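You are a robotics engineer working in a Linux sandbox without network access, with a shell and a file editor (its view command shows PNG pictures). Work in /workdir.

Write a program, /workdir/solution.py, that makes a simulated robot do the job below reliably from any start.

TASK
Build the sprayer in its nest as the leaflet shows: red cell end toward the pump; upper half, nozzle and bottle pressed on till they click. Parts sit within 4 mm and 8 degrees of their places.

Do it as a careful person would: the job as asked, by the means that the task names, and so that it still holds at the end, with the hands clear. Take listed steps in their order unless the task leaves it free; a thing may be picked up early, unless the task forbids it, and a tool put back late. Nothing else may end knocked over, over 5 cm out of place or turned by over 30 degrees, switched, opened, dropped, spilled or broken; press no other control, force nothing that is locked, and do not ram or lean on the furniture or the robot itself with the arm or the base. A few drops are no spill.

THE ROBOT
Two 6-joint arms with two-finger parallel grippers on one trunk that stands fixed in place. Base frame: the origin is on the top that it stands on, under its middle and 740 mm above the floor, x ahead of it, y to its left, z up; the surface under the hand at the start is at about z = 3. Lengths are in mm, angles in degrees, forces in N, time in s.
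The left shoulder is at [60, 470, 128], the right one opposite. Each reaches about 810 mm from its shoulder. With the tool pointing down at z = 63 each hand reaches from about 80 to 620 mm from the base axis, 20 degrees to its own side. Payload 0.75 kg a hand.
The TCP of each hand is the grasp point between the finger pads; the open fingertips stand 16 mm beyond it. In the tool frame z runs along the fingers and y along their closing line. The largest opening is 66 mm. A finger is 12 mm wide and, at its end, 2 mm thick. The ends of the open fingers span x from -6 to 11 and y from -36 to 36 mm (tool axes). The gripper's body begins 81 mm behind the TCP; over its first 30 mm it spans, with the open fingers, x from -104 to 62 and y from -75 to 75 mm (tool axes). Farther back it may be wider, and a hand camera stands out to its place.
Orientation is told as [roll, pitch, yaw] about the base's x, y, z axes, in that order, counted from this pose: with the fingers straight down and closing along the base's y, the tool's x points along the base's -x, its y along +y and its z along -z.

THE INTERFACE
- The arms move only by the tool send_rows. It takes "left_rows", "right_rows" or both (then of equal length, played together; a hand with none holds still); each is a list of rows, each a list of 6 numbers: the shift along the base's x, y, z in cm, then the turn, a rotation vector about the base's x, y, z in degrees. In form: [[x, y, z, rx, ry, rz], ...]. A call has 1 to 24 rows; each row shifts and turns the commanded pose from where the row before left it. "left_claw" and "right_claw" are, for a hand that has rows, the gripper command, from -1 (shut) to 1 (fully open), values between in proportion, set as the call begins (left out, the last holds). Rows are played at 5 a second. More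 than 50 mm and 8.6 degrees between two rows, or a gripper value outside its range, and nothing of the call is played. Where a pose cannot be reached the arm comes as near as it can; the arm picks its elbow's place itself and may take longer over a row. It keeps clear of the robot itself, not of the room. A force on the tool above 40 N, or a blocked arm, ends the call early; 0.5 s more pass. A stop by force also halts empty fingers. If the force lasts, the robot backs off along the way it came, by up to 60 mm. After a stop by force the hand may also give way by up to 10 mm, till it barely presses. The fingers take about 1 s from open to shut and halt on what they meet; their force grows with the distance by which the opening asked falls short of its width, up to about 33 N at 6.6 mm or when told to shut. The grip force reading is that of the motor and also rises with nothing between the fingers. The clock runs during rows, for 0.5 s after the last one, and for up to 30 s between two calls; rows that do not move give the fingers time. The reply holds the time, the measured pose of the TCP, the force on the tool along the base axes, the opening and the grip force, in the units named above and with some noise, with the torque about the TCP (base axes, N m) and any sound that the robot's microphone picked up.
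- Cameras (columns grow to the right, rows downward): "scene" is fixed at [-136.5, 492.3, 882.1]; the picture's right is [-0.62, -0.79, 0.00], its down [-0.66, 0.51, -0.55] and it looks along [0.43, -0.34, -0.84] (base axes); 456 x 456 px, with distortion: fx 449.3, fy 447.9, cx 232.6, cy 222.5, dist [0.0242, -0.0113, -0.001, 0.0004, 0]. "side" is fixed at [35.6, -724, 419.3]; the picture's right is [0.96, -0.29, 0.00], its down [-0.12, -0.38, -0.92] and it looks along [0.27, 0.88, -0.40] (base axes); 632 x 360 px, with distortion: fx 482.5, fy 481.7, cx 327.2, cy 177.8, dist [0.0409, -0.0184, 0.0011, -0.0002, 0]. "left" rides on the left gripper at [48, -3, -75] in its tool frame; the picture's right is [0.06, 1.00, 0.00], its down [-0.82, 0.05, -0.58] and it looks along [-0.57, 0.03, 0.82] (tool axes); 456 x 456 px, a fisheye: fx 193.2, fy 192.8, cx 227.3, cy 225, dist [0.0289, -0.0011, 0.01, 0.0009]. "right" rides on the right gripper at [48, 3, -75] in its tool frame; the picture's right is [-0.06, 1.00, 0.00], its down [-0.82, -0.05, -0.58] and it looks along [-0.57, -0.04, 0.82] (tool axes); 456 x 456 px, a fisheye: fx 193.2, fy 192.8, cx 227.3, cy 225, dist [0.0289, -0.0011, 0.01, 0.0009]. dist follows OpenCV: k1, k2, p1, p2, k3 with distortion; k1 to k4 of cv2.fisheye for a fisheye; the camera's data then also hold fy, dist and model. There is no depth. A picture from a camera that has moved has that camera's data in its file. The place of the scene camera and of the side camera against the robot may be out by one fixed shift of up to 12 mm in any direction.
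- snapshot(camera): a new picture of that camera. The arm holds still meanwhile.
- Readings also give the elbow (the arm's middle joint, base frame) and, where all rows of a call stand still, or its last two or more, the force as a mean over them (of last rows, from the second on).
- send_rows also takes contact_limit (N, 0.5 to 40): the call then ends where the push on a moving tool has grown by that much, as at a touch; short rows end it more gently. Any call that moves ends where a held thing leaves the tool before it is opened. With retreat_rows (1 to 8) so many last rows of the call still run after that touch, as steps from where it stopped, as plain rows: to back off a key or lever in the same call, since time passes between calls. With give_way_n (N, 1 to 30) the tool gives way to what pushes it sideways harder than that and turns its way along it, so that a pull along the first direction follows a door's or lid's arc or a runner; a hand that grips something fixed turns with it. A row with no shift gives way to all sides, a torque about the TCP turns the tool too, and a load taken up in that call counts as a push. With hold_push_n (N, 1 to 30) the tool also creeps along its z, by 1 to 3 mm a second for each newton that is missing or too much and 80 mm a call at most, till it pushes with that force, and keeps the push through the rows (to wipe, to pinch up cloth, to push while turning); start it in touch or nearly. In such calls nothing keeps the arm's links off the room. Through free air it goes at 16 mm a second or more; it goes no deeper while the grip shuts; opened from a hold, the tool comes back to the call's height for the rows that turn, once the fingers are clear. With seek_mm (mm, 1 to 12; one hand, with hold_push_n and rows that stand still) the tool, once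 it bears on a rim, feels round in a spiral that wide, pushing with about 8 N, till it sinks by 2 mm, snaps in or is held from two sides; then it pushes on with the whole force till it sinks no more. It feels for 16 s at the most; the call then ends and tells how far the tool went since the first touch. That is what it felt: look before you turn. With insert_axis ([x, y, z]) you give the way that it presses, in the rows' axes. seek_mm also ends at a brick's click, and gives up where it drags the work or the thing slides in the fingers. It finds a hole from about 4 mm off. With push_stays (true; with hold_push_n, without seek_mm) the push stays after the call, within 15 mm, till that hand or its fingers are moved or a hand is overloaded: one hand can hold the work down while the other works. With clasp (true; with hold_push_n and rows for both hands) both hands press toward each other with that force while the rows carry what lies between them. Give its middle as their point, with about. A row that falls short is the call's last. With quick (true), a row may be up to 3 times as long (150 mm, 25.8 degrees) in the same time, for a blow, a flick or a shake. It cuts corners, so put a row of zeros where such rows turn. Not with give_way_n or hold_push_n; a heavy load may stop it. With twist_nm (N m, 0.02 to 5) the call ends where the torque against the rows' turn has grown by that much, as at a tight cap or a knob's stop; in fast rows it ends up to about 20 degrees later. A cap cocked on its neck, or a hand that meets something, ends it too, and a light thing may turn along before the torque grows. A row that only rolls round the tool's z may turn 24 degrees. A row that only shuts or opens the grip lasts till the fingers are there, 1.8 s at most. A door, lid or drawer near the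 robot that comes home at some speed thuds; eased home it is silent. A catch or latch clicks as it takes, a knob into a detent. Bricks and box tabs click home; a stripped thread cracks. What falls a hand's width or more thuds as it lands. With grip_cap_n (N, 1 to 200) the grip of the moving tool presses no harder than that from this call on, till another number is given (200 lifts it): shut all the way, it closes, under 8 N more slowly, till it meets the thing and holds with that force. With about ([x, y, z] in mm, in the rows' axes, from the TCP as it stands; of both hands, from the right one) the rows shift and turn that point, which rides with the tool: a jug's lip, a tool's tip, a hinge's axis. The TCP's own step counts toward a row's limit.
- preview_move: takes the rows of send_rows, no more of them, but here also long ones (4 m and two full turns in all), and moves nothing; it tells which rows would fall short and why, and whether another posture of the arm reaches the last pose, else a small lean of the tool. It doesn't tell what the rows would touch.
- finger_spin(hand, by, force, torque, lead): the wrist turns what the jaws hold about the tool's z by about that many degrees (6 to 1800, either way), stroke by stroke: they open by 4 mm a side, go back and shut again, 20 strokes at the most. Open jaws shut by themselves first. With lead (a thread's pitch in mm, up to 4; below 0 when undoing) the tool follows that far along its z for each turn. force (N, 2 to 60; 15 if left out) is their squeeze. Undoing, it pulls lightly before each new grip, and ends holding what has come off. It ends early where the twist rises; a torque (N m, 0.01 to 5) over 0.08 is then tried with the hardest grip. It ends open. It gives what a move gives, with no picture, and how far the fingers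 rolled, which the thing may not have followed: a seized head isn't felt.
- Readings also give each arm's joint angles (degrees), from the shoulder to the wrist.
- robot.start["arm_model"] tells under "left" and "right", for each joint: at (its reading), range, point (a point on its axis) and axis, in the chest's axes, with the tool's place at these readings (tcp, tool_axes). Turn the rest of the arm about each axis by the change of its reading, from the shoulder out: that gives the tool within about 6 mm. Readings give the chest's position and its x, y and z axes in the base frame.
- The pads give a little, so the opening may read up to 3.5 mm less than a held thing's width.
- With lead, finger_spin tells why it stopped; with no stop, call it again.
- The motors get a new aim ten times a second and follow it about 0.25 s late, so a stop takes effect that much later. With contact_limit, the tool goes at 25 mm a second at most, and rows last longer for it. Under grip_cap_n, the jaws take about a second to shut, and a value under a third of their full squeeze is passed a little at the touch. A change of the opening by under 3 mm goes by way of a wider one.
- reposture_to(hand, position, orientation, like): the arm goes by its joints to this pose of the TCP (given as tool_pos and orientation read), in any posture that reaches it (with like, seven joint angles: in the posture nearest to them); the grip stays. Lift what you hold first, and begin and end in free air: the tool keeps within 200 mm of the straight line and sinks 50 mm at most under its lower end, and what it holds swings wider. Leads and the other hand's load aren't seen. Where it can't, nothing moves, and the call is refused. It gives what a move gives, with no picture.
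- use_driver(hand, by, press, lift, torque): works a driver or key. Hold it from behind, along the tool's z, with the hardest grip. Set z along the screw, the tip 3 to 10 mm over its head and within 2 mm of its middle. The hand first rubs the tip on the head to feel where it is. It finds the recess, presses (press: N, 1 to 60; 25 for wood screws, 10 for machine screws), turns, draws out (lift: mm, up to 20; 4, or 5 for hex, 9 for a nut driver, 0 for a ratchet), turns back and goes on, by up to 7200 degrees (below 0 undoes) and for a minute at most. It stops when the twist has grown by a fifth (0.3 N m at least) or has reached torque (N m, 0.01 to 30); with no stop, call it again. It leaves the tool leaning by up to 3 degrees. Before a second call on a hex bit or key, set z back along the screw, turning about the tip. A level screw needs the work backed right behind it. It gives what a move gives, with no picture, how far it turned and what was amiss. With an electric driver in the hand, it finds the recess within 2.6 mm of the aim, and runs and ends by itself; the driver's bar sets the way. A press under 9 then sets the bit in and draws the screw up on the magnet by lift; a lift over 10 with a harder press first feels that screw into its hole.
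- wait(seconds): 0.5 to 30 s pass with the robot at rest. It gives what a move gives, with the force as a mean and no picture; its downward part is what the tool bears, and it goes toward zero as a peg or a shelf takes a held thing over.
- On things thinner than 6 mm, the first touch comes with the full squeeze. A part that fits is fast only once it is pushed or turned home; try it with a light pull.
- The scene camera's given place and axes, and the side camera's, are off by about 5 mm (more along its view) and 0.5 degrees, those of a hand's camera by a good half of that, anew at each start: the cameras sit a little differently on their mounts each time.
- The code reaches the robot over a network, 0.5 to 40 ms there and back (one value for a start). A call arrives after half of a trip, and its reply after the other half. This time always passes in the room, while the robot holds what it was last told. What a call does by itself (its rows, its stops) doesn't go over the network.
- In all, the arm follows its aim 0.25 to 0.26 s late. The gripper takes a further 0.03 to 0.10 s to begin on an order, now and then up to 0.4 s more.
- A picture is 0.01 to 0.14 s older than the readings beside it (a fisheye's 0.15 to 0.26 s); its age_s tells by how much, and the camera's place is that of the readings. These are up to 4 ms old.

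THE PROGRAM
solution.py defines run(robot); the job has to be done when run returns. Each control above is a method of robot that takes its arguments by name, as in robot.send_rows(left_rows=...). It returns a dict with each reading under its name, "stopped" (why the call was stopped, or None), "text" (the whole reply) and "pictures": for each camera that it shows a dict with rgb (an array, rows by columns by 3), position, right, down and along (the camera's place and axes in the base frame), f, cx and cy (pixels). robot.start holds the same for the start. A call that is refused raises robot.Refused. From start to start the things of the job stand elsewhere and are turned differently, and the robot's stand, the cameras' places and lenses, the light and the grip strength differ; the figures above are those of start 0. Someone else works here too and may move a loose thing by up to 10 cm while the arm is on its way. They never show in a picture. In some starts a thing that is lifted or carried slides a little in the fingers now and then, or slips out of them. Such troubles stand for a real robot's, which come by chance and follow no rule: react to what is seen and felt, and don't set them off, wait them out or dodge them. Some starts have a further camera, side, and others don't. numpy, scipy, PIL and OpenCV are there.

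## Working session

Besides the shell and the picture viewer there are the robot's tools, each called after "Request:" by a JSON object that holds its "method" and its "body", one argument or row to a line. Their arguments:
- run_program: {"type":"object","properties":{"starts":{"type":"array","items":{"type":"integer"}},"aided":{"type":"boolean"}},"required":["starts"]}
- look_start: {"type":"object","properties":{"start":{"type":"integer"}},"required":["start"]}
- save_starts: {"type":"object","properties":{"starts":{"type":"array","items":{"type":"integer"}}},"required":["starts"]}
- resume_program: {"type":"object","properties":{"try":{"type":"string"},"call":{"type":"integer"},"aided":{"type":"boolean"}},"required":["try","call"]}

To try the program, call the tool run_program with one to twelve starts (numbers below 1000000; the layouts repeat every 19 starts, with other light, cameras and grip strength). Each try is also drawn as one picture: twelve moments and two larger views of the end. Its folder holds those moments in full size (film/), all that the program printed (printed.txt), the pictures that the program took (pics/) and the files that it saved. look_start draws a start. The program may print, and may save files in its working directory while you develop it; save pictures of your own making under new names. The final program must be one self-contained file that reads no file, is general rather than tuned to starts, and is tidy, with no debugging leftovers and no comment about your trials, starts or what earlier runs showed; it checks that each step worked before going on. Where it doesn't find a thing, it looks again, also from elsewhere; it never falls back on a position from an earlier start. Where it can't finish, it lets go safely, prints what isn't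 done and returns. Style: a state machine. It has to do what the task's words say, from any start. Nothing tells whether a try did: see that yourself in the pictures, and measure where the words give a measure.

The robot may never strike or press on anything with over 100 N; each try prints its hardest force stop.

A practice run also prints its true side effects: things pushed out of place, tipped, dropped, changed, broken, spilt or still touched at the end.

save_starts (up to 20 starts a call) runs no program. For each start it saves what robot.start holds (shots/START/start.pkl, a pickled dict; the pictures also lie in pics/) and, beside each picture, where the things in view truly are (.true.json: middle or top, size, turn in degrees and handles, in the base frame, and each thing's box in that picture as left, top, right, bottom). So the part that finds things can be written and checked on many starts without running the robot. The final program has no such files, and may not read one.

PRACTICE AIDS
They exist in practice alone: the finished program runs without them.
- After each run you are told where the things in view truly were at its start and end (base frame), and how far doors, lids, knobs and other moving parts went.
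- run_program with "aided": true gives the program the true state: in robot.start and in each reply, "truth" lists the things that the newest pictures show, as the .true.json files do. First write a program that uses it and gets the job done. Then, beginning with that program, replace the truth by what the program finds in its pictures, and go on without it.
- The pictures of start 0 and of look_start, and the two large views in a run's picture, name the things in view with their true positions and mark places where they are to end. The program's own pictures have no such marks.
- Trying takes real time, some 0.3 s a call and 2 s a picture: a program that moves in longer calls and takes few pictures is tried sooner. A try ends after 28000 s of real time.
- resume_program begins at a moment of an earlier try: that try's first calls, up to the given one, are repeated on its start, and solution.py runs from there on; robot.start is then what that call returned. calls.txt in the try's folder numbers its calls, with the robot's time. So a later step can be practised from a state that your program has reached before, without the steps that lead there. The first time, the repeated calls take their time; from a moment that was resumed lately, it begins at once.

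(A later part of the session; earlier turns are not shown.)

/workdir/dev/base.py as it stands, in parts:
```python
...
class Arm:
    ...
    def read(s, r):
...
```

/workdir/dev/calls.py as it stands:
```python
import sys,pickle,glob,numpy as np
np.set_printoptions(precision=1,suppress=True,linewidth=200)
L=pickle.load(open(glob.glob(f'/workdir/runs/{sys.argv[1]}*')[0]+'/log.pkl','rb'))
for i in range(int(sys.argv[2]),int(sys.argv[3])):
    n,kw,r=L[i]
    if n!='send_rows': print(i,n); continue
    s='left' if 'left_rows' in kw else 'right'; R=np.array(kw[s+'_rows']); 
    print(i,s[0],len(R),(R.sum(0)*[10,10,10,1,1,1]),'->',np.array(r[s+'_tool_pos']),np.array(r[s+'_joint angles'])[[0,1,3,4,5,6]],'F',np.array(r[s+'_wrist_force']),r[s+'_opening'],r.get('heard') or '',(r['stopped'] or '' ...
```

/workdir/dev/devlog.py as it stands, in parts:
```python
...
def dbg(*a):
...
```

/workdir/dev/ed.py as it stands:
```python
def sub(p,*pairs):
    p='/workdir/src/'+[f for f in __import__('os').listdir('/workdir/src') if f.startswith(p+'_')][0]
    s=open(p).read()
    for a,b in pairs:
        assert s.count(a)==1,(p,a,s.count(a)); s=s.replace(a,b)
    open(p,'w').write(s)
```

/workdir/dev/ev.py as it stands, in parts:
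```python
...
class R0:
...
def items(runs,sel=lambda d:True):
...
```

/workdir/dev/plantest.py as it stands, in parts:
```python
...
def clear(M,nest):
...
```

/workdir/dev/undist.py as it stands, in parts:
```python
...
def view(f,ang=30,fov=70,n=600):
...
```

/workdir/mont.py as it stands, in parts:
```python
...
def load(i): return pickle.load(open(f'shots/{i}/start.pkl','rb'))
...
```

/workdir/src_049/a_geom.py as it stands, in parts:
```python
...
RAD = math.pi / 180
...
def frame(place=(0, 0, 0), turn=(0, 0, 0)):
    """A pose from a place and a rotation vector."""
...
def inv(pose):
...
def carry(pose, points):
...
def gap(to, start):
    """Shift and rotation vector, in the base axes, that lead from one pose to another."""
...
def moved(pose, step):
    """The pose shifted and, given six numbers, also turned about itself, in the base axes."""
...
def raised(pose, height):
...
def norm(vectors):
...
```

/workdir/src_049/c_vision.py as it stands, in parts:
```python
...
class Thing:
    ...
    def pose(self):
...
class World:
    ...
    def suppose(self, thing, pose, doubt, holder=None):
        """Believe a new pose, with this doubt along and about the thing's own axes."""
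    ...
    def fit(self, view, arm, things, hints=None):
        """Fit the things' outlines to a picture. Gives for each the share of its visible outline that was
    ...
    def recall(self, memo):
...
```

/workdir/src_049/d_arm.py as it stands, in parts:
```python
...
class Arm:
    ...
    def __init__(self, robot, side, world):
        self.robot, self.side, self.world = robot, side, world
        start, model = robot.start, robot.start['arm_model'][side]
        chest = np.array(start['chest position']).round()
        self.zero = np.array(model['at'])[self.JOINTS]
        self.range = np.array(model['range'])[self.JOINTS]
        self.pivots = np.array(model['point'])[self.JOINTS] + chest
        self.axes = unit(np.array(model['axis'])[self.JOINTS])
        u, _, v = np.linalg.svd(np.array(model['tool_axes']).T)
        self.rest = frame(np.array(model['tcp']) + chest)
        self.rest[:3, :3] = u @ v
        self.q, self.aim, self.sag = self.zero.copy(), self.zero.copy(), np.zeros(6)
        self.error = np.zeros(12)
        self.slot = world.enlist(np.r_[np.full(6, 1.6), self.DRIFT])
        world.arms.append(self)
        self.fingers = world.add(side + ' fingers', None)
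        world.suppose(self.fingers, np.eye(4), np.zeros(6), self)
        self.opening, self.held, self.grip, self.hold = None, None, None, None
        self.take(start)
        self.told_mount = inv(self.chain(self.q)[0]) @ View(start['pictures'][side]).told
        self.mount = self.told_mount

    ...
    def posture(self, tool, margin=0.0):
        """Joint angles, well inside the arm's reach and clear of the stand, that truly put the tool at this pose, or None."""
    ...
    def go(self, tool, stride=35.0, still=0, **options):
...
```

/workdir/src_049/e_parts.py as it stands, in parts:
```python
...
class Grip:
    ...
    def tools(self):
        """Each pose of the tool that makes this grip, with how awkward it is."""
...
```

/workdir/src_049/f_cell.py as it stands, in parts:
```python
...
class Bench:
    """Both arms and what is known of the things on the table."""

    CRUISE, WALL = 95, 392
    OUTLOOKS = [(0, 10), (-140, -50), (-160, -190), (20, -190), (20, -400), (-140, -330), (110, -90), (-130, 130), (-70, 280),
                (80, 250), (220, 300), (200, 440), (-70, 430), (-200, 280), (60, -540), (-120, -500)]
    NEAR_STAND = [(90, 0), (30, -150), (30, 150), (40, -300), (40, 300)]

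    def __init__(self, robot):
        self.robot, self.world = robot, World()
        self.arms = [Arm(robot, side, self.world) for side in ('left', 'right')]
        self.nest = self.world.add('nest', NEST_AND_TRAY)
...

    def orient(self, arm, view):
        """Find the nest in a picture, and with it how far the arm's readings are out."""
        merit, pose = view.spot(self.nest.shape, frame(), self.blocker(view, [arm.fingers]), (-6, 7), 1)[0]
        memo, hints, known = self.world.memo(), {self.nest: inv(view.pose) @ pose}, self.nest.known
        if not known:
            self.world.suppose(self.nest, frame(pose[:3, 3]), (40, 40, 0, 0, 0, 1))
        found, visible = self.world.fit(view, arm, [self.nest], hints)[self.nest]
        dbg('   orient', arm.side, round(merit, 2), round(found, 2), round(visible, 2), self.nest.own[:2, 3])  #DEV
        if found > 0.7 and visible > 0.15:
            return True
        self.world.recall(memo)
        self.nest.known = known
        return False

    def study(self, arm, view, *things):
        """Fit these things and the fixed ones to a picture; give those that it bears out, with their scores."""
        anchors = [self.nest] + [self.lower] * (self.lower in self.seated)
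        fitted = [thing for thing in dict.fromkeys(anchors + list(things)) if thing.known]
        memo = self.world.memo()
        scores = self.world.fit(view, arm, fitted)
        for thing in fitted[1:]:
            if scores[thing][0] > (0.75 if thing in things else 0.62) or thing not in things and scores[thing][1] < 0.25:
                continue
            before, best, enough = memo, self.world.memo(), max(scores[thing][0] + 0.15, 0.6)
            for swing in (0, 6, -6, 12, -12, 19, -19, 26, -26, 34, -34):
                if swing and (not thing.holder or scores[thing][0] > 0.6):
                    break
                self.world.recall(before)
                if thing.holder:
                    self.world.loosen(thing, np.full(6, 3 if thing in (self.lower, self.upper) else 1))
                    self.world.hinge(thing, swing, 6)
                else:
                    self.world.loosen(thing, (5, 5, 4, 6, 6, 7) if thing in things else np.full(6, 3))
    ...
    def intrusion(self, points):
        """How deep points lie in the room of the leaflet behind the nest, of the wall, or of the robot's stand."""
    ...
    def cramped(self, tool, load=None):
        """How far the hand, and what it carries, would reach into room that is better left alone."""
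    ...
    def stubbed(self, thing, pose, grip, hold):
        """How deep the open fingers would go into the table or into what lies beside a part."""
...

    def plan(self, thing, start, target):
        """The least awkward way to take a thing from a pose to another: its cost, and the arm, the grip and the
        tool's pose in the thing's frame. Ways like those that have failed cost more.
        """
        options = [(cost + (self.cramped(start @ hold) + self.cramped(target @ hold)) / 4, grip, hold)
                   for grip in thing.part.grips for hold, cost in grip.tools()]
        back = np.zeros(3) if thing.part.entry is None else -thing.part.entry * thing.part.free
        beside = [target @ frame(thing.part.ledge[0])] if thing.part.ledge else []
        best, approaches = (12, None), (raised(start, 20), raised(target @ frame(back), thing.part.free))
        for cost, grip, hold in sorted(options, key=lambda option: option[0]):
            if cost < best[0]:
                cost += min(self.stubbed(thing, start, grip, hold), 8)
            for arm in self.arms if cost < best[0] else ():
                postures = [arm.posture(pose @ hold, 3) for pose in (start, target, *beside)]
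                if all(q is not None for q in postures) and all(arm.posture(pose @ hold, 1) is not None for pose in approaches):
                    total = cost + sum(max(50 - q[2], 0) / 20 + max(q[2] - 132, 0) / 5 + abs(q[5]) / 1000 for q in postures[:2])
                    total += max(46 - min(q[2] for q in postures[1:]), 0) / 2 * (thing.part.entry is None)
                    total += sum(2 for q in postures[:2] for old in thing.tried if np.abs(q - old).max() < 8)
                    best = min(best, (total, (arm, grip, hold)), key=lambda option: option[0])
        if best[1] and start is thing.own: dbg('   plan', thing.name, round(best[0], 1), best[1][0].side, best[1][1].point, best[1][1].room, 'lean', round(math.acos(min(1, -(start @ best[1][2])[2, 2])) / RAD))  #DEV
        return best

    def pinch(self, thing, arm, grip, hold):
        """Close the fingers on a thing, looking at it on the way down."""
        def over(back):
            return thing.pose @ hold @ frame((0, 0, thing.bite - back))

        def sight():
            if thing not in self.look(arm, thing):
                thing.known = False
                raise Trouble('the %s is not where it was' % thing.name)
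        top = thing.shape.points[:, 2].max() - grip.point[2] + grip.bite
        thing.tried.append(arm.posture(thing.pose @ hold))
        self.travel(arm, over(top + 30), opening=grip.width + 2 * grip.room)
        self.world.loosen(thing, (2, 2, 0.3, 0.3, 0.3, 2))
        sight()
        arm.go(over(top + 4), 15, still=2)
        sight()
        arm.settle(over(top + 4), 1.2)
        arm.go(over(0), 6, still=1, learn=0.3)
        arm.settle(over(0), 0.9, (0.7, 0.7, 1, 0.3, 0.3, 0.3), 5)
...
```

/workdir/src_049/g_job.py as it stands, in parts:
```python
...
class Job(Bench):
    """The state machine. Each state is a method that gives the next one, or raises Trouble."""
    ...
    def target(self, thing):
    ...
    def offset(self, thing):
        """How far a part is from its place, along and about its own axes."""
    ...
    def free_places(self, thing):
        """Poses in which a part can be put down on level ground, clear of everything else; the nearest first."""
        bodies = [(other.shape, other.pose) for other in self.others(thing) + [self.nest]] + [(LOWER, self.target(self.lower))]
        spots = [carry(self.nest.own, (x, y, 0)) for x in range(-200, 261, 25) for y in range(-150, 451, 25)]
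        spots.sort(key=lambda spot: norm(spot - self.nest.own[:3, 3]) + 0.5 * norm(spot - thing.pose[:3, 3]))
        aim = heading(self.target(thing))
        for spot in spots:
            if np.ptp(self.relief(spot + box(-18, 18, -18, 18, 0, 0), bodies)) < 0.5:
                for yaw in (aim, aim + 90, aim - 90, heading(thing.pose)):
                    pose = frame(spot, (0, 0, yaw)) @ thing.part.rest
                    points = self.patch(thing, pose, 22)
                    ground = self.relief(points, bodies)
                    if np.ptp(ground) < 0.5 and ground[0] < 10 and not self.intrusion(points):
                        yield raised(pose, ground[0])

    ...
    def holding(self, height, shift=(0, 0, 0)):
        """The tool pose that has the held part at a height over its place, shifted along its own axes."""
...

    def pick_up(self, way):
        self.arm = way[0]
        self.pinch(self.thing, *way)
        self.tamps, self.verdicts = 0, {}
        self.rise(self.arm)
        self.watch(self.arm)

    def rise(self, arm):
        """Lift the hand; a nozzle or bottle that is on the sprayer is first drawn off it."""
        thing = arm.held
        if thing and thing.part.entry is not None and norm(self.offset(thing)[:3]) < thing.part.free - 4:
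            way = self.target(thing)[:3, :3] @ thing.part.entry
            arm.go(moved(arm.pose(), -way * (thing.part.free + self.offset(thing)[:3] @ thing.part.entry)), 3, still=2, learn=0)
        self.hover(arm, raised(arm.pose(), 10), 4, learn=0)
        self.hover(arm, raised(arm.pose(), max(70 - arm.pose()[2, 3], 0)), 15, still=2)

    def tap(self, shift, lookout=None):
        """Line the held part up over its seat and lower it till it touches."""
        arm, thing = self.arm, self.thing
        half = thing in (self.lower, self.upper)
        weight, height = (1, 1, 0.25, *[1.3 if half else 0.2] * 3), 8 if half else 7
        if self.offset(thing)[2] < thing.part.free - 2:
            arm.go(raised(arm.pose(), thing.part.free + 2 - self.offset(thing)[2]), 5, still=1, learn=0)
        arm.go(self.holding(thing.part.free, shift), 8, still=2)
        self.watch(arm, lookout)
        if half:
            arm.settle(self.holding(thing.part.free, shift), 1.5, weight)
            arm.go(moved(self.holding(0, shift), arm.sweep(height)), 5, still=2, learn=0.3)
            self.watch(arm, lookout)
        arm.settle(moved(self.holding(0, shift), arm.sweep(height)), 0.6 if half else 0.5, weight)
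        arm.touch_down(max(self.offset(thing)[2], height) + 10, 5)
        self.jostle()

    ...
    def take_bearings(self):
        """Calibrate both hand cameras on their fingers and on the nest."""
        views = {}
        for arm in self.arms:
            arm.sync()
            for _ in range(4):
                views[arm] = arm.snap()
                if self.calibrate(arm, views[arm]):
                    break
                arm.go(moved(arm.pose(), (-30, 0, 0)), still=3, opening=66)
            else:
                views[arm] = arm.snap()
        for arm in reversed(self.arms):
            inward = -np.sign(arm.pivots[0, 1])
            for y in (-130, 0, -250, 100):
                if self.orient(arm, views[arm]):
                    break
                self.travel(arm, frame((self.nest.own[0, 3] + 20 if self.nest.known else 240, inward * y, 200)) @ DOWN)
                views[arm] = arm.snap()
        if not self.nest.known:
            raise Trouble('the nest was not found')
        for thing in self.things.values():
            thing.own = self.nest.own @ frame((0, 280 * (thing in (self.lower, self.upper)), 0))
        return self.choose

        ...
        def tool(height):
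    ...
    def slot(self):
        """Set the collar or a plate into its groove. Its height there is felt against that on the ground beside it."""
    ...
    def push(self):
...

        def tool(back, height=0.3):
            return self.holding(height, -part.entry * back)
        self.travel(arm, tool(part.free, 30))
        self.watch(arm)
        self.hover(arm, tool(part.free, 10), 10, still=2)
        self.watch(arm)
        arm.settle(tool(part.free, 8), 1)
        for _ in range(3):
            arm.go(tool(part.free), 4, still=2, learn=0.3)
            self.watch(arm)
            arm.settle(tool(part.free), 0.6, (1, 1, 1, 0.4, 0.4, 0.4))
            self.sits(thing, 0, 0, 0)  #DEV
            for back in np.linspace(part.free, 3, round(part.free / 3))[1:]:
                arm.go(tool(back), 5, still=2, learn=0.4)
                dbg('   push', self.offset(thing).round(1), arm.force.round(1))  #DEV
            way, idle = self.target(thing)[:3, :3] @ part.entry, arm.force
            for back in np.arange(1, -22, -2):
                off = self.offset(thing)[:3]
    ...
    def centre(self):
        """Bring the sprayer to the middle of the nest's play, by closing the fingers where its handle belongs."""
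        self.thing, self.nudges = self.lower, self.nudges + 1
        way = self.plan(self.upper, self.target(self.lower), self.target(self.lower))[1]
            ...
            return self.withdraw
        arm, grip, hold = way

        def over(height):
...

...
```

View /workdir/v.png

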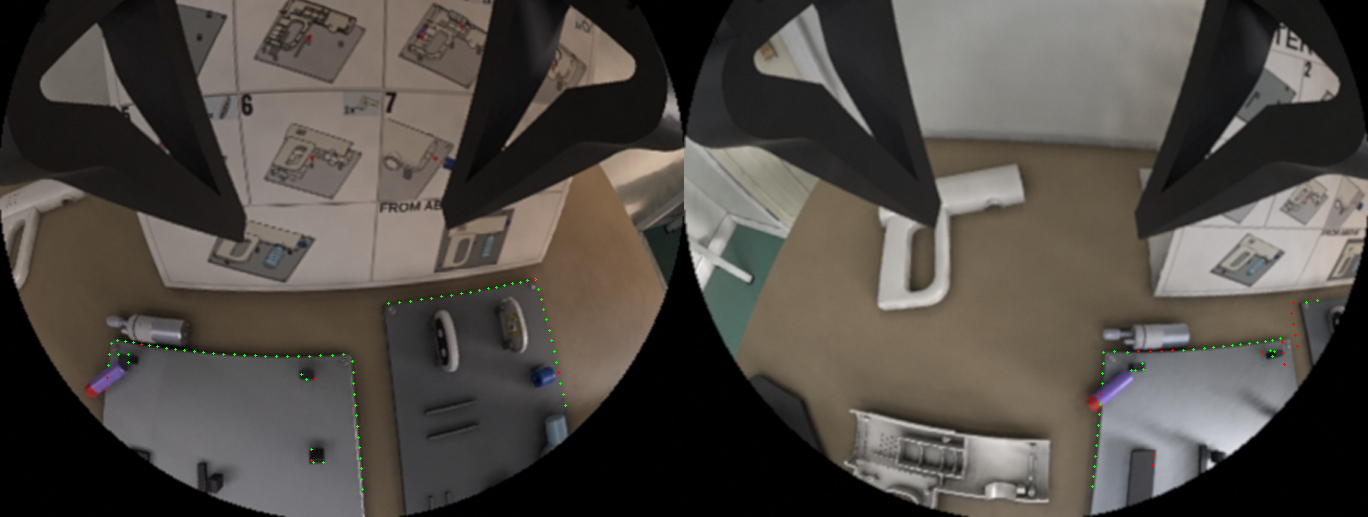

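```bash
cd /workdir && for r in runs/04[689]_start*; do echo "$(basename $r) $(grep orient $r/dbg.txt | awk '{printf "%s %s/%s  ", substr($2,1,1), $4,$5}') | $(grep -o 'look [0-9]* . nest [0-9.]*/[0-9.]*' $r/dbg.txt | awk '{split($5,a,"/"); if (a[2]>0.2 && a[1]<0.55) printf "%s%s:%s ", $3,$2,$5}' | cut -c1-90)"; done; (for s in 64 66; do python dev/dataset.py 049_start$s; done > /tmp/ds.log 2>&1 &)
```

```text
046_start38 r 0.95/0.73  l 0.91/0.74   | 
046_start39 r 0.98/0.86  l 0.93/0.76   | 
046_start40 r 0.93/0.88  l 0.95/0.86   | l422:0.35/0.22 
046_start41 r 0.98/0.72  l 0.97/0.57   | 
046_start42 r 0.98/0.93  l 0.97/0.58   | l323:0.42/0.28 l325:0.19/0.24 
046_start43 r 1.0/0.81  l 0.93/0.77   | l534:0.37/0.21 l896:0.53/0.32 l913:0.42/0.50 l933:0.35/0.28 l935:0.48/0.46 l958:0.42/0.39 
046_start44 r 0.93/0.83  l 0.97/0.75   | 
046_start45 r 0.92/0.38  l 0.24/0.2  l 0.86/0.65   | l459:0.38/0.22 l461:0.35/0.23 
046_start46 r 0.94/0.84  l 0.94/0.77   | 
046_start47 r 0.89/0.25  l 0.94/0.27   | 
046_start51 r 0.98/0.47  l 1.0/0.39   | 
046_start54 r 0.98/0.77  l 0.82/0.26   | l7:0.54/0.37 
048_start48 r 0.93/0.87  l 0.96/0.7   | l130:0.51/0.51 
048_start49 r 0.93/0.86  l 0.98/0.91   | 
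048_start50 r 1.0/0.86  l 0.99/0.75   | 
048_start52 r 0.99/0.66  l 0.93/0.73   | 
048_start53 r 1.0/0.6  l 0.99/0.59   | r141:0.50/0.25 
048_start55 r 0.97/0.84  l 0.92/0.79   | l7:0.52/0.31 l58:0.48/0.32 
048_start56 r 0.98/0.86  l 0.98/0.81   | 
048_start57 r 0.8/0.81  l 0.94/0.8   | r44:0.00/0.30 r52:0.00/0.31 r58:0.00/0.30 r64:0.00/0.31 r70:0.00/0.31 r76:0.00/0.32 r82:0.
048_start58 r 1.0/0.94  l 0.96/0.83   | 
048_start59 r 0.93/0.83  l 0.96/0.79   | 
048_start60 r 0.95/0.52  l 0.96/0.25   | 
048_start61 r 0.95/0.96  l 0.99/0.48   | 
049_start49 r 0.93/0.86  l 0.98/0.91   | 
049_start55 r 0.98/0.83  l 0.92/0.79   | 
049_start57 r 0.95/0.65  l 0.94/0.8   | 
049_start61 r 0.95/0.96  l 0.99/0.48   | 
049_start62 r 0.99/0.87  l 0.95/0.79   | 
049_start63 r 1.0/0.62  l 0.96/0.73   | 
049_start64 r 0.91/0.45  l 0.71/0.33   | l7:0.53/0.86 l13:0.17/0.24 l19:0.27/0.67 l21:0.26/0.24 l33:0.02/0.23 l103:0.06/0.21 l177:0
049_start65 r 0.94/0.79  l 1.0/0.6   | 
049_start66 r 0.94/0.21  l 0.98/0.26   | 
049_start67 r 0.97/0.78  l 0.97/0.65   | 
049_start69 r 0.94/0.87  l 0.99/0.73   | 
049_start70 r 0.95/0.52  l 0.97/0.47   | 
```

```bash
cd /workdir && cat > dev/path.py <<'E'
import pickle,sys
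L=pickle.load(open(f'/workdir/runs/{sys.argv[1]}/log.pkl','rb')); last=None; a,b=(int(sys.argv[3]),int(sys.argv[4])) if len(sys.argv)>3 else (0,9999)
for i,l in enumerate(L):
    for t in (l[2] or {}).get('truth',[]):
        k=([int(x) for x in t['centre']],int(t['yaw']),t['tilt'])
        if sys.argv[2] in t['name'] and k!=last and a<=i<=b: last=k; print(i,*k,end=' | ')
print()
E
python dev/path.py 049_start61 pump; grep "STATE.*pump" runs/049_start61/dbg.txt | head -12 | cut -c7- | tr '\n' ';'; echo; python dev/path.py 049_start62 pump 0 200;  python dev/path.py 049_start49 pump 0 130;  python dev/path.py 049_start49 upper 0 480; python dev/path.py 048_start55 pump
```

```text
0 [136, -8, 20] 155 0 | 40 [135, -11, 20] 155 0 | 41 [135, -11, 28] 155 0 | 42 [135, -10, 58] 155 1 | 44 [85, -135, 44] -90 1 | 46 [85, -133, 23] -90 1 | 47 [85, -134, 18] -90 1 | 48 [85, -135, 17] -90 1 | 49 [85, -135, 15] -90 1 | 50 [85, -136, 13] -90 1 | 51 [85, -136, 12] -90 1 | 53 [84, -136, 12] -90 0 | 138 [55, -91, 13] -90 80 | 139 [53, -91, 12] -90 87 | 140 [50, -89, 12] -90 96 | 
move_aside pump call 33;park pump call 43;choose pump call 55;fetch pump call 136;recover pump call 139;inspect pump call 141;choose pump call 143;find pump call 143;choose pump call 145;fetch pump call 145;recover pump call 145;inspect pump call 147;
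0 [370, -22, 20] 140 0 | 46 [370, -21, 20] 140 0 | 47 [371, -22, 28] 140 0 | 48 [370, -23, 56] 140 1 | 50 [287, -35, 50] -90 1 | 52 [285, -34, 30] -90 1 | 53 [285, -38, 23] -90 1 | 54 [285, -36, 23] -90 0 | 55 [286, -35, 23] -90 0 | 56 [285, -34, 23] -90 1 | 57 [285, -34, 22] -90 1 | 58 [285, -35, 20] -90 0 | 157 [250, -23, 20] -110 10 | 158 [250, -23, 20] -110 9 | 159 [114, 1, 12] -97 102 | 160 [108, 2, 12] -97 74 | 181 [109, 2, 12] -97 75 | 182 [110, 2, 22] -97 74 | 183 [112, 3, 60] -97 74 | 185 [399, 31, 58] -90 75 | 187 [393, 29, 49] -90 74 | 188 [394, 32, 37] -90 74 | 190 [394, 29, 37] -90 74 | 191 [394, 30, 34] -90 74 | 192 [395, 30, 34] -90 74 | 193 [395, 29, 36] -90 74 | 194 [395, 29, 36] -89 74 | 195 [394, 30, 36] -90 74 | 196 [394, 30, 35] -90 74 | 197 [394, 30, 32] -90 74 | 198 [393, 30, 28] -90 60 | 
0 [360, -369, 12] 90 0 | 
0 [544, 236, 10] 91 0 | 
0 [357, 67, 20] 143 0 | 24 [357, 67, 20] 142 0 | 25 [357, 66, 27] 142 0 | 26 [358, 64, 55] 142 1 | 28 [308, -23, 20] -134 96 | 29 [308, -22, 20] -134 93 | 42 [307, -22, 20] -134 89 | 43 [308, -22, 26] -134 89 | 44 [307, -23, 54] -134 89 | 46 [288, -34, 52] -90 89 | 48 [285, -33, 27] -90 89 | 49 [284, -34, 23] -90 90 | 50 [284, -34, 20] -90 90 | 162 [284, -35, 20] -90 90 | 163 [284, -34, 29] -90 90 | 164 [283, -33, 57] -90 90 | 166 [106, -54, 13] -77 59 | 167 [28, -72, 12] -77 65 | 168 [16, -75, 12] -77 125 | 
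```

```bash
cd /workdir && cat > /tmp/e.py <<'E'
exec(open('dev/ed.py').read())
sub('f',
('''    def orient(self, arm, view):
        """Find the nest in a picture, and with it how far the arm's readings are out."""
        merit, pose''','''    def orient(self, arm, view, enough=0.8):
        """Find the nest afresh in a picture, and with it how far the arm's readings are out."""
        view.pose = arm.pose() @ arm.mount
        merit, pose'''),
('''        found, visible = self.world.fit(view, arm, [self.nest], hints)[self.nest]
''','''        self.world.cov[arm.slot[:6], arm.slot[:6]] += 1
        found, visible = self.world.fit(view, arm, [self.nest], hints)[self.nest]
'''),
('if found > 0.7 and visible > 0.15:','if found > enough and visible > 0.15:'),
('''        scores = self.world.fit(view, arm, fitted)
        for thing in fitted[1:]:''','''        scores = self.world.fit(view, arm, fitted)
        if scores[self.nest][0] < 0.55 and scores[self.nest][1] > 0.22:
            self.world.recall(memo)
            self.orient(arm, view)
            memo, scores = self.world.memo(), self.world.fit(view, arm, fitted)
        for thing in fitted[1:]:'''),
)
sub('d',('np.r_[np.full(6, 1.6), self.DRIFT]','np.r_[np.full(6, 1.3), self.DRIFT]'))
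sub('g',
('''            for y in (-130, 0, -250, 100):
                if self.orient(arm, views[arm]):
                    break
''','''            for y, enough in ((-130, 0.87), (0, 0.82), (-250, 0.75), (100, 0.7), (None, 0.65)):
                if self.orient(arm, views[arm], enough) or y is None:
                    break
'''),
('''0.5 * norm(spot - thing.pose[:3, 3]))''','''0.5 * norm(spot - thing.pose[:3, 3])
                   + 2 * max(230 - norm(spot), 0))'''),
)
E
python /tmp/e.py; cat > dev/reachmap.py <<'E'
exec(open('/workdir/dev/ev.py').read())
name=sys.argv[1]; nx,ny=eval(sys.argv[2])
r=R0(); r.start=pickle.load(open('/workdir/shots/0/start.pkl','rb')); b=Job(r)
b.world.suppose(b.nest,frame((nx,ny,0)),np.ones(6)); t=b.things[name]
for x in list(range(560,160,-80))+list(range(160,-81,-30)):
    row=''
    for y in list(range(560,200,-80))+list(range(180,-181,-30))+list(range(-240,-561,-80)):
        n=0; yaws=range(0,180,30)
        if b.intrusion(np.array([[x,y,5.]]))>25 or math.hypot(x,y)<62: row+=' #'; continue
        for yaw in yaws:
            p=frame((x,y,0),(0,0,yaw))@t.part.rest; b.world.suppose(t,p,np.ones(6))
            n+=b.plan(t,p,p)[1] is not None
        row+=' .' if n==6 else ' %d'%n
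    print('%4d'%x,row)
E
time python dev/reachmap.py pump 285,-20
```

```text
 560  . . . . . 2 0 # # # # # # # # # # # # # # 4 .
 480  . . . . . . 5 # # # # # # # # # # # # # # . .
 400  . . . . . . . . . . . . . . . . . . . . . . .
 320  . . . . . . . . . . . . . . . . . . . . . . .
 240  . . . . . . . . . . . . . . . . . . . . . . .
 160  4 0 3 . . . . . . . . . . . . . . . . . 3 0 4
 130  2 0 0 . . . . . . . . . . . . . . . . . 0 0 2
 100  0 # 0 . . . . . . . . 5 . . . . . . . . 0 # 0
  70  0 # 0 5 . . . . . . 5 3 5 . . . . . . 5 0 # 0
  40  0 # 0 . . . . . 5 3 # # # 3 5 . . . . . 0 # 0
  10  0 # 0 . . . . . . # # # # # . . . . . . 0 # 0
 -20  2 0 1 . . . . . 5 1 # # # 1 5 . . . . . 1 0 2
 -50  5 0 4 . . . . . 5 1 # # # 1 5 . . . . . 4 0 5
 -80  . 4 . . . . . . 5 1 # # # 1 5 . . . . . . 4 .
real	3m22.573s
user	3m8.533s
sys	0m0.068s
```

```bash
cd /workdir && cat /tmp/ds.log; cat > /tmp/e.py <<'E'
exec(open('dev/ed.py').read())
s=open('src/f_cell.py').read()
a=s.index('    def plan(self'); b=s.index('    def pinch(self')
s=s[:a]+'''    def plan(self, thing, start, target):
        """The least awkward way to take a thing from a pose to another: its cost, and the arm, the grip, the tool's pose
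        in the thing's frame and how far round a round thing the hand comes. Ways like those that have failed cost more.
        """
        part, best = thing.part, (12, None)
        rolls = [(np.eye(4), 0)] + [(frame(turn=np.eye(3)[part.axis] * angle), 4) for angle in (20, -20) if part.axis is not None]
        options = [(cost + extra, grip, hold, roll) for grip in part.grips for hold, cost in grip.tools() for roll, extra in rolls]
        back = np.zeros(3) if part.entry is None else -part.entry * part.free
        beside = [target @ frame(part.ledge[0])] if part.ledge else []
        for cost, grip, hold, roll in sorted(options, key=lambda option: option[0]):
            if cost < best[0]:
                cost += (self.cramped(start @ roll @ hold) + self.cramped(target @ hold)) / 4
            if cost < best[0]:
                cost += min(self.stubbed(thing, start @ roll, grip, hold), 8)
            approaches = raised(start @ roll, 20), raised(target @ frame(back), part.free)
            for arm in self.arms if cost < best[0] else ():
                postures = [arm.posture(pose @ hold, 3) for pose in (start @ roll, target, *beside)]
                if all(q is not None for q in postures) and all(arm.posture(pose @ hold, 1) is not None for pose in approaches):
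                    total = cost + sum(max(50 - q[2], 0) / 20 + max(q[2] - 132, 0) / 5 + abs(q[5]) / 1000 for q in postures[:2])
                    total += max(46 - min(q[2] for q in postures[1:]), 0) / 2 * (part.entry is None)
                    total += sum(2 for q in postures[:2] for old in thing.tried if np.abs(q - old).max() < 8)
                    best = min(best, (total, (arm, grip, hold, roll)), key=lambda option: option[0])
        if best[1] and start is thing.own: dbg('   plan', thing.name, round(best[0], 1), best[1][0].side, best[1][1].point, best[1][1].room, 'lean', round(math.acos(min(1, -(start @ best[1][2])[2, 2])) / RAD), 'roll', gap(best[1][3], np.eye(4))[3:].sum().round())  #DEV
        return best

'''+s[b:]
open('src/f_cell.py','w').write(s)
sub('f',
('def pinch(self, thing, arm, grip, hold):','def pinch(self, thing, arm, grip, hold, roll):'),
('''        thing.tried.append(arm.posture''','''        thing.own = thing.own @ roll
        thing.tried.append(arm.posture'''),
('CRUISE, WALL = 95, 392','CRUISE, WALL, STAND = 95, 392, 55'),
)
sub('g',
('        arm, grip, hold = way\n','        arm, grip, hold, _ = way\n'),
('''    def pick_up(self, way):''','''    def run_up(self, thing, back, height=0.3):
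        """The tool pose that has a held nozzle or bottle this far short of its place, slewed to clear the robot's stand."""
        entry = thing.part.entry
        tip = entry * (thing.shape.points @ entry).max()
        for slew in sorted(range(-20, 21), key=abs):
            pose = raised(self.target(thing) @ frame(tip - entry * back, (0, 0, slew)) @ frame(-tip), height)
            if norm(carry(pose, thing.shape.points)[:, :2]).min() > self.STAND:
                break
        return pose @ inv(thing.own)

    def pick_up(self, way):'''),
('''            way = self.target(thing)[:3, :3] @ thing.part.entry
            arm.go(moved(arm.pose(), -way * (thing.part.free + self.offset(thing)[:3] @ thing.part.entry)), 3, still=2, learn=0)
''','''            self.draw_off(arm)
'''),
('''    def tap(self, shift''','''    def draw_off(self, arm):
        """Take the held nozzle or bottle back along its way on, till it is clear."""
        part = arm.held.part
        if self.offset(arm.held)[:3] @ part.entry > -10:
            arm.go(self.run_up(arm.held, 12), 3, learn=0)
        arm.go(self.run_up(arm.held, part.free), 4, still=2, learn=0.3)

    def tap(self, shift'''),
('''        def tool(back, height=0.3):
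            return self.holding(height, -part.entry * back)
''','''        def tool(back, height=0.3):
            return self.run_up(thing, back, height)
'''),
('''            arm.go(tool(part.free), 4, still=2, learn=0.3)
''','''            self.draw_off(arm)
'''),
)
E
python /tmp/e.py; ./mk.sh; sed -i 's/for x in list(range(560,160,-80))+list(range(160,-81,-30))/for x in eval(sys.argv[3])/' dev/reachmap.py; time python dev/reachmap.py pump 285,-20 "(445,130,70,40,10)"
```

```text
Setback: the cell is not where it was
Setback: the lower half does not go down into the nest
Setback: the lower half does not go down into the nest
Setback: the lower half has swung in the fingers
Setback: the lower half does not lie in the fingers as it should
Setback: the lower half does not lie in the fingers as it should
Setback: the lower half does not lie in the fingers as it should
Setback: the left arm was stopped: stopped in row 1 (left hand): the held thing left the tool; the commanded pose is now the measured one
Setback: the lower half does not lie in the fingers as it should
Setback: the lower half does not lie in the fingers as it should
Not done: lower half, cell, pump, collar, muzzle plate, switch panel, upper half, nozzle, bottle
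049_start64 61 251 252
Setback: the lower half has swung in the fingers
Setback: the bottle has swung in the fingers
Setback: the bottle has swung in the fingers
Setback: the bottle has swung in the fingers
Setback: the bottle has swung in the fingers
Setback: the bottle has swung in the fingers
Setback: a latch has come undone
Setback: a pose is out of the right arm's reach
The sprayer is built.
049_start66 147 897 898
 445  . . . . . . . . 5 5 5 5 5 5 5 5 5 5 5 5 . . .
 130  2 0 0 . . . . . . . . . . . . . . . . . 0 0 2
  70  0 # 0 5 . . . . . . 5 3 5 . . . . . . 5 0 # 0
  40  0 # 0 . . . . . 5 3 # # # 3 5 . . . . . 0 # 0
  10  0 # 0 . . . . . . # # # # # . . . . . . 0 # 0
real	1m11.900s
user	1m11.794s
sys	0m0.063s
```

```bash
cd /workdir && f() { grep -m1 -B$3 -A1 "SETBACK the $2" runs/049_start$1/dbg.txt | grep -v "settle\|touch" | cut -c1-130; echo; }; f 49 muzzle 38; f 55 collar 38; f 57 lower 9; f 63 switch 10
```

```text
   gripped muzzle plate 4.9 [-0.3 -0.4 -0.2  0.1 -0.3 -0. ]
   look 236 r nest 0.93/0.31 lower half 0.16/0.17 muzzle plate 0.94/0.60
STATE slot muzzle plate call 236
   look 238 r nest 0.83/0.31 lower half 0.80/0.44 muzzle plate 0.67/0.60
   look 241 r nest 0.80/0.25 lower half 0.90/0.37 muzzle plate 0.69/0.60
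   widened muzzle plate 0 [0.68 0.58] [0.91 0.62]
   look 255 r nest 0.89/0.23 lower half 0.85/0.42 muzzle plate 0.91/0.62
   look 267 r nest 0.84/0.24 lower half 0.84/0.37 muzzle plate 0.98/0.58
   felt 2.31 -0.46
   offset muzzle plate [ 0.4  0.8  3.6  0.6 -2.8 -0.9] T [345, -65, 29] 0 92 [12, 47]
   look 270 r nest 0.86/0.24 lower half 0.89/0.39 muzzle plate 1.00/0.61
   look 279 r nest 0.88/0.24 lower half 0.80/0.36 muzzle plate 0.94/0.60
   felt 2.96 -0.65
   offset muzzle plate [-0.3  2.1  4.5 -0.  -0.7  0.1] T [344, -64, 30] 1 91 [11, 48]
   look 282 r nest 0.88/0.23 lower half 0.85/0.37 muzzle plate 0.80/0.62
   look 291 r nest 0.82/0.24 lower half 0.80/0.37 muzzle plate 0.94/0.61
   felt 3.2 -0.25
   offset muzzle plate [ 0.2  2.4  4.6  0.8 -0.2  0.3] T [344, -63, 30] 1 92 [11, 49]
   look 294 r nest 0.71/0.13 lower half 0.68/0.32 muzzle plate 0.92/0.61
   look 303 r nest 0.88/0.22 lower half 0.62/0.38 muzzle plate 0.94/0.61
   felt 2.99 0.21
   offset muzzle plate [-0.3  0.5  4.3  0.2  1.3  0.1] T [343, -66, 30] 1 91 [11, 49]
   look 306 r nest 0.86/0.25 lower half 0.88/0.39 muzzle plate 0.89/0.63
   look 316 r nest 0.84/0.23 lower half 0.76/0.38 muzzle plate 0.98/0.61
   felt 2.94 0.06
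   offset muzzle plate [-0.3  1.1  4.3  0.1  0.4  0.1] T [343, -66, 30] 1 91 [11, 49]
SETBACK the muzzle plate does not go down into its groove
STATE recover muzzle plate call 316

   gripped collar 21.3 [ 0.8 -0.5 -0.4  0.2 -0.  -0.3]
   look 172 r nest 0.90/0.32 collar 0.94/0.65
STATE slot collar call 172
   widened lower half 0 [0.53 0.4 ] [0.74 0.41]
   look 174 r nest 0.96/0.35 lower half 0.74/0.41 collar 0.86/0.65
   look 177 r nest 0.98/0.31 lower half 0.71/0.38 collar 0.90/0.64
   look 188 r nest 0.98/0.31 lower half 0.70/0.42 collar 0.86/0.65
   look 202 r nest 0.98/0.27 lower half 0.71/0.41 collar 0.88/0.62
   felt -4.59 7.19
   offset collar [ 0.4  1.1 -0.2 -0.  -0.2 -0.4] T [368, -26, 28] -90 89 [13, 43]
   look 205 r nest 0.99/0.31 lower half 0.68/0.41 collar 0.89/0.65
   look 218 r nest 0.98/0.30 lower half 0.69/0.43 collar 0.92/0.64
   felt -1.02 -3.56
   offset collar [-1.2  0.4  3.5 -0.   1.2 -0.1] T [366, -27, 31] -89 88 [16, 46]
   look 221 r nest 0.97/0.30 lower half 0.70/0.40 collar 0.86/0.64
   look 232 r nest 0.96/0.28 lower half 0.71/0.40 collar 0.94/0.60
   felt -4.71 3.7
   offset collar [ 0.4  0.1 -0.2 -0.   0.3 -0.3] T [368, -27, 28] -89 89 [13, 43]
   look 235 r nest 1.00/0.31 lower half 0.70/0.40 collar 0.85/0.65
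   look 250 r nest 0.98/0.30 lower half 0.76/0.40 collar 0.92/0.59
   felt -4.68 -0.03
   offset collar [ 0.3  0.1 -0.2 -0.   0.7  0.2] T [367, -29, 28] -89 88 [13, 43]
   look 253 r nest 0.98/0.32 lower half 0.61/0.41 collar 0.90/0.65
   look 269 r nest 0.96/0.29 lower half 0.73/0.41 collar 0.91/0.59
   felt -4.71 0.03
   offset collar [ 0.2  0.1 -0.1 -0.   0.8  0.3] T [365, -30, 28] -90 88 [13, 43]
SETBACK the collar does not go down into its groove
STATE recover collar call 269

   plan lower half 3.4 left [-84.   13.7  -6.5] 10 lean 2
   look 71 l nest 0.94/0.09 lower half 0.77/0.63
   look 73 l lower half 0.81/0.61
   gripped lower half 14.1 [-0.8 -0.9 -0.2  0.5  0.4 -0.2]
   look 79 l nest 1.00/0.07 lower half 0.73/0.44
STATE lay lower half call 79
   look 81 l nest 0.78/0.16 lower half 0.40/0.46
SETBACK the lower half does not lie in the fingers as it should
STATE recover lower half call 81

   plan switch panel 4.7 right [ 0  0 11] 7 lean 45
   widened switch panel 0 [0.64 1.  ] [0.81 1.  ]
   look 227 r nest 0.98/0.26 switch panel 0.81/1.00
   look 229 r nest 0.86/0.27 switch panel 0.65/1.00
   gripped switch panel 5.0 [ 0.3 -0.1 -0.2  0.   0.3 -0.1]
   look 235 r nest 0.93/0.25 switch panel 0.83/0.70
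STATE slot switch panel call 235
   look 237 r nest 0.65/0.11 lower half 0.78/0.38 switch panel 0.33/0.72
SETBACK the switch panel does not lie in the fingers as it should
STATE recover switch panel call 237
```

```bash
cd /workdir && cat > dev/taps.py <<'E'
import pickle,re,glob,sys,numpy as np,math
N={'collar':('flanged bottle collar',(-26.7+1.2,-57.9)),'muzzle plate':('muzzle plate',(0,-99)),'switch panel':('black-keyed switch panel',(0,95))}
rows={k:[] for k in N}
for d in sorted(glob.glob('/workdir/runs/'+sys.argv[1])):
    L=pickle.load(open(d+'/log.pkl','rb')); lines=open(d+'/dbg.txt').read().split('\n'); call=0; first=True
    for i,l in enumerate(lines):
        m=re.match(r'   look (\d+)',l)
        if m: call=int(m[1])
        if l.startswith('STATE slot'): n=0
        if l.startswith('   felt'):
            m=re.match(r'   offset (.*?) \[(.*?)\]',lines[i+1]); name=m[1]; off=[float(x) for x in m[2].split()]
            T={t['name']:t for t in L[call][2].get('truth',[])}
            if N[name][0] not in T or 'lower housing half' not in T: continue
            h=T['lower housing half']; a=math.radians(h['yaw']+90); R=np.array([[math.cos(a),-math.sin(a)],[math.sin(a),math.cos(a)]])
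            rel=R.T@(np.array(T[N[name][0]]['centre'][:2])-h['centre'][:2])-[58.5,0]-N[name][1]
            rows[name].append((n,float(l.split()[1]),off[0],off[1],off[2],rel[0],rel[1],T[N[name][0]]['centre'][2])); n+=1
np.set_printoptions(precision=1,suppress=True,linewidth=150)
for k,r in rows.items():
    r=np.array(r); down=r[:,7]<28.5; ax=0 if k=='collar' else 1
    print(k,len(r),'first tap in:',down[r[:,0]==0].mean().round(2),'felt in',np.percentile(r[down,1],[5,50,95]),'felt out',np.percentile(r[~down,1],[5,50,95]))
    print(' in : est',r[down,2:5].mean(0),r[down,2:5].std(0),'true',r[down,5:7].mean(0),r[down,5:7].std(0))
    print(' out: est across',np.sort(r[~down,2+ax])); print('      true across',r[~down,5+ax][np.argsort(r[~down,2+ax])]-r[down,5+ax].mean()); print('      true along ',r[~down,6-ax][np.argsort(r[~down,2+ax])]-r[down,6-ax].mean());print('      est z      ',r[~down,4][np.argsort(r[~down,2+ax])])
E
python dev/taps.py "04[689]_*"; python dev/calls.py 049_start55 176 202 | cut -c1-150
```

```text
176 r 3 [  5.7  -2.7 -23.6  -1.3   0.8   0.1] -> [371.4 -20.8  55.1] [ 55.5  43.3  56.3  -0.6  79.9 -36.9] F [-1.5 -2.6  1.6] 21.3  
177 snapshot
178 r 2 [-2.3  2.5 -3.   0.6  0.8 -0.4] -> [370.  -19.2  53.4] [ 55.5  43.5  56.4   0.   79.6 -36.6] F [1.6 1.8 2.9] 21.3  
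179 r 2 [ 0.9  1.3  0.   0.4 -0.3  0.4] -> [369.9 -18.6  50.9] [ 55.4  43.7  56.4   0.2  79.3 -37.1] F [ 0.1 -1.2  1.7] 21.3  
180 r 2 [ 1.4  2.  19.1  1.7 -1.2 -0.3] -> [370.5 -19.   54.7] [ 55.3  43.   57.    0.3  78.9 -36.9] F [ 7.2  9.9 -1.8] 21.3  
181 r 2 [ -1.4   0.9 -15.7  -0.7   1.    0.4] -> [369.8 -17.3  54.4] [ 55.3  43.   57.1   0.9  78.4 -37.5] F [-0.6 -1.7  3.4] 21.3  
182 r 2 [ 1.  -0.7 -0.  -0.2 -0.3 -0.3] -> [370.5 -17.5  54.1] [ 55.3  43.   57.1   0.7  78.4 -37.1] F [-1.5 -2.3  1.8] 21.3  
183 r 3 [-0.2 -0.3 -2.6 -0.2  0.2  0. ] -> [370.5 -17.4  54. ] [ 55.3  43.1  57.    0.7  78.4 -37.1] F [ -7.5 -10.2   4.2] 21.3  
184 r 3 [-0.2 -0.3 -2.6 -0.2  0.2 -0. ] -> [370.6 -17.3  53.9] [ 55.4  43.2  56.9   0.5  78.6 -37.1] F [ -6.9 -10.8   5.1] 21.3  
185 r 3 [-0.2 -0.3 -2.6 -0.2  0.2  0. ] -> [370.9 -17.1  53.8] [ 55.4  43.2  56.9   0.4  78.5 -37. ] F [-0.9 -2.5 10.7] 21.3  
186 r 2 [ 0.6  0.9 28.1  1.7 -1.2 -0. ] -> [369.1 -17.4  57.4] [ 55.5  43.2  56.2   0.4  79.7 -36.9] F [-1.5 -1.3 -3.4] 21.3  
187 r 3 [-6.9 -3.8 -1.6 -2.  -0.  -0.1] -> [361.9 -17.3  58. ] [ 56.5  43.1  56.2  -0.6  80.8 -35.9] F [ 5.5 10.4 -1.5] 21.3  
188 snapshot
189 r 2 [ 4.5 -0.7  0.2 -0.2 -1.3  0.2] -> [365.4 -19.6  57.9] [ 56.5  42.8  56.8  -1.9  80.2 -35.8] F [ 8.  12.4 -0.1] 21.3  
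190 r 2 [ 0.6  3.6  0.1  1.  -0.2 -0. ] -> [365.7 -17.6  58. ] [ 56.5  42.8  56.8  -1.6  79.6 -35.5] F [ 4.8  8.8 -1. ] 21.3  
191 r 2 [ 0.2  0.3  0.   0.1 -0.1  0.1] -> [365.9 -17.4  58.3] [ 56.5  42.8  56.8  -1.6  79.5 -35.5] F [ 3.2  4.6 -1.4] 21.3  
192 r 2 [ 0.1  0.2  0.   0.  -0.   0.1] -> [366.7 -16.4  58.4] [ 56.5  42.7  56.8  -1.6  79.2 -35.8] F [ 6.7  8.8 -0.8] 21.3  
193 r 3 [ -0.7  -1.1 -12.7  -1.1   0.7   0. ] -> [366.4 -16.   57.7] [ 56.5  42.7  57.   -1.5  78.9 -35.8] F [-3.2 -4.8 -0.3] 21.3  
194 r 3 [-0.2 -0.2 -2.6 -0.2  0.2  0. ] -> [366.3 -16.2  57.5] [ 56.5  42.7  57.   -1.5  79.  -35.8] F [-1.3 -1.1  1.5] 21.3  
195 r 3 [-0.2 -0.3 -2.6 -0.2  0.2 -0. ] -> [366.2 -16.5  54.8] [ 56.5  43.   57.   -1.5  79.  -35.8] F [-3.6 -3.8  1. ] 21.3  
196 r 3 [-0.2 -0.3 -2.6 -0.2  0.2 -0. ] -> [366.1 -16.9  51.7] [ 56.5  43.3  57.   -1.5  79.  -35.9] F [-2.7 -4.1  1. ] 21.3  
197 r 3 [-0.2 -0.3 -2.6 -0.2  0.2  0. ] -> [366.1 -17.3  49.6] [ 56.5  43.5  57.   -1.5  79.  -35.9] F [-3.3 -3.6 -0.7] 21.3  
198 r 3 [-0.2 -0.3 -2.6 -0.2  0.2  0. ] -> [366.1 -17.4  47.6] [ 56.5  43.8  57.   -1.5  79.  -35.9] F [-1.7 -0.6  1.2] 21.3  
199 r 3 [-0.2 -0.3 -2.6 -0.2  0.2  0. ] -> [366.5 -17.8  46.9] [ 56.4  43.8  57.   -1.5  78.9 -35.9] F [1.  0.7 3.8] 21.3  
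200 r 3 [-0.2 -0.3 -2.6 -0.2  0.2  0. ] -> [366.8 -17.5  46.5] [ 56.4  44.1  56.6  -1.5  79.2 -35.9] F [-5.3 -8.5  5.3] 21.3  
201 r 3 [-0.2 -0.3 -2.6 -0.2  0.2 -0. ] -> [366.9 -17.5  46.4] [ 56.4  44.2  56.5  -1.5  79.3 -35.9] F [ 1.7  2.6 12.1] 21.3  Traceback (most recent call last):
  File "/workdir/dev/taps.py", line 16, in <module>
    rows[name].append((n,float(l.split()[1]),off[0],off[1],off[2],rel[0],rel[1],T[N[name][0]]['centre'][2])); n+=1
                         ~~~~~^^^^^^^^^^^^^^
ValueError: could not convert string to float: '[-0.28'
```

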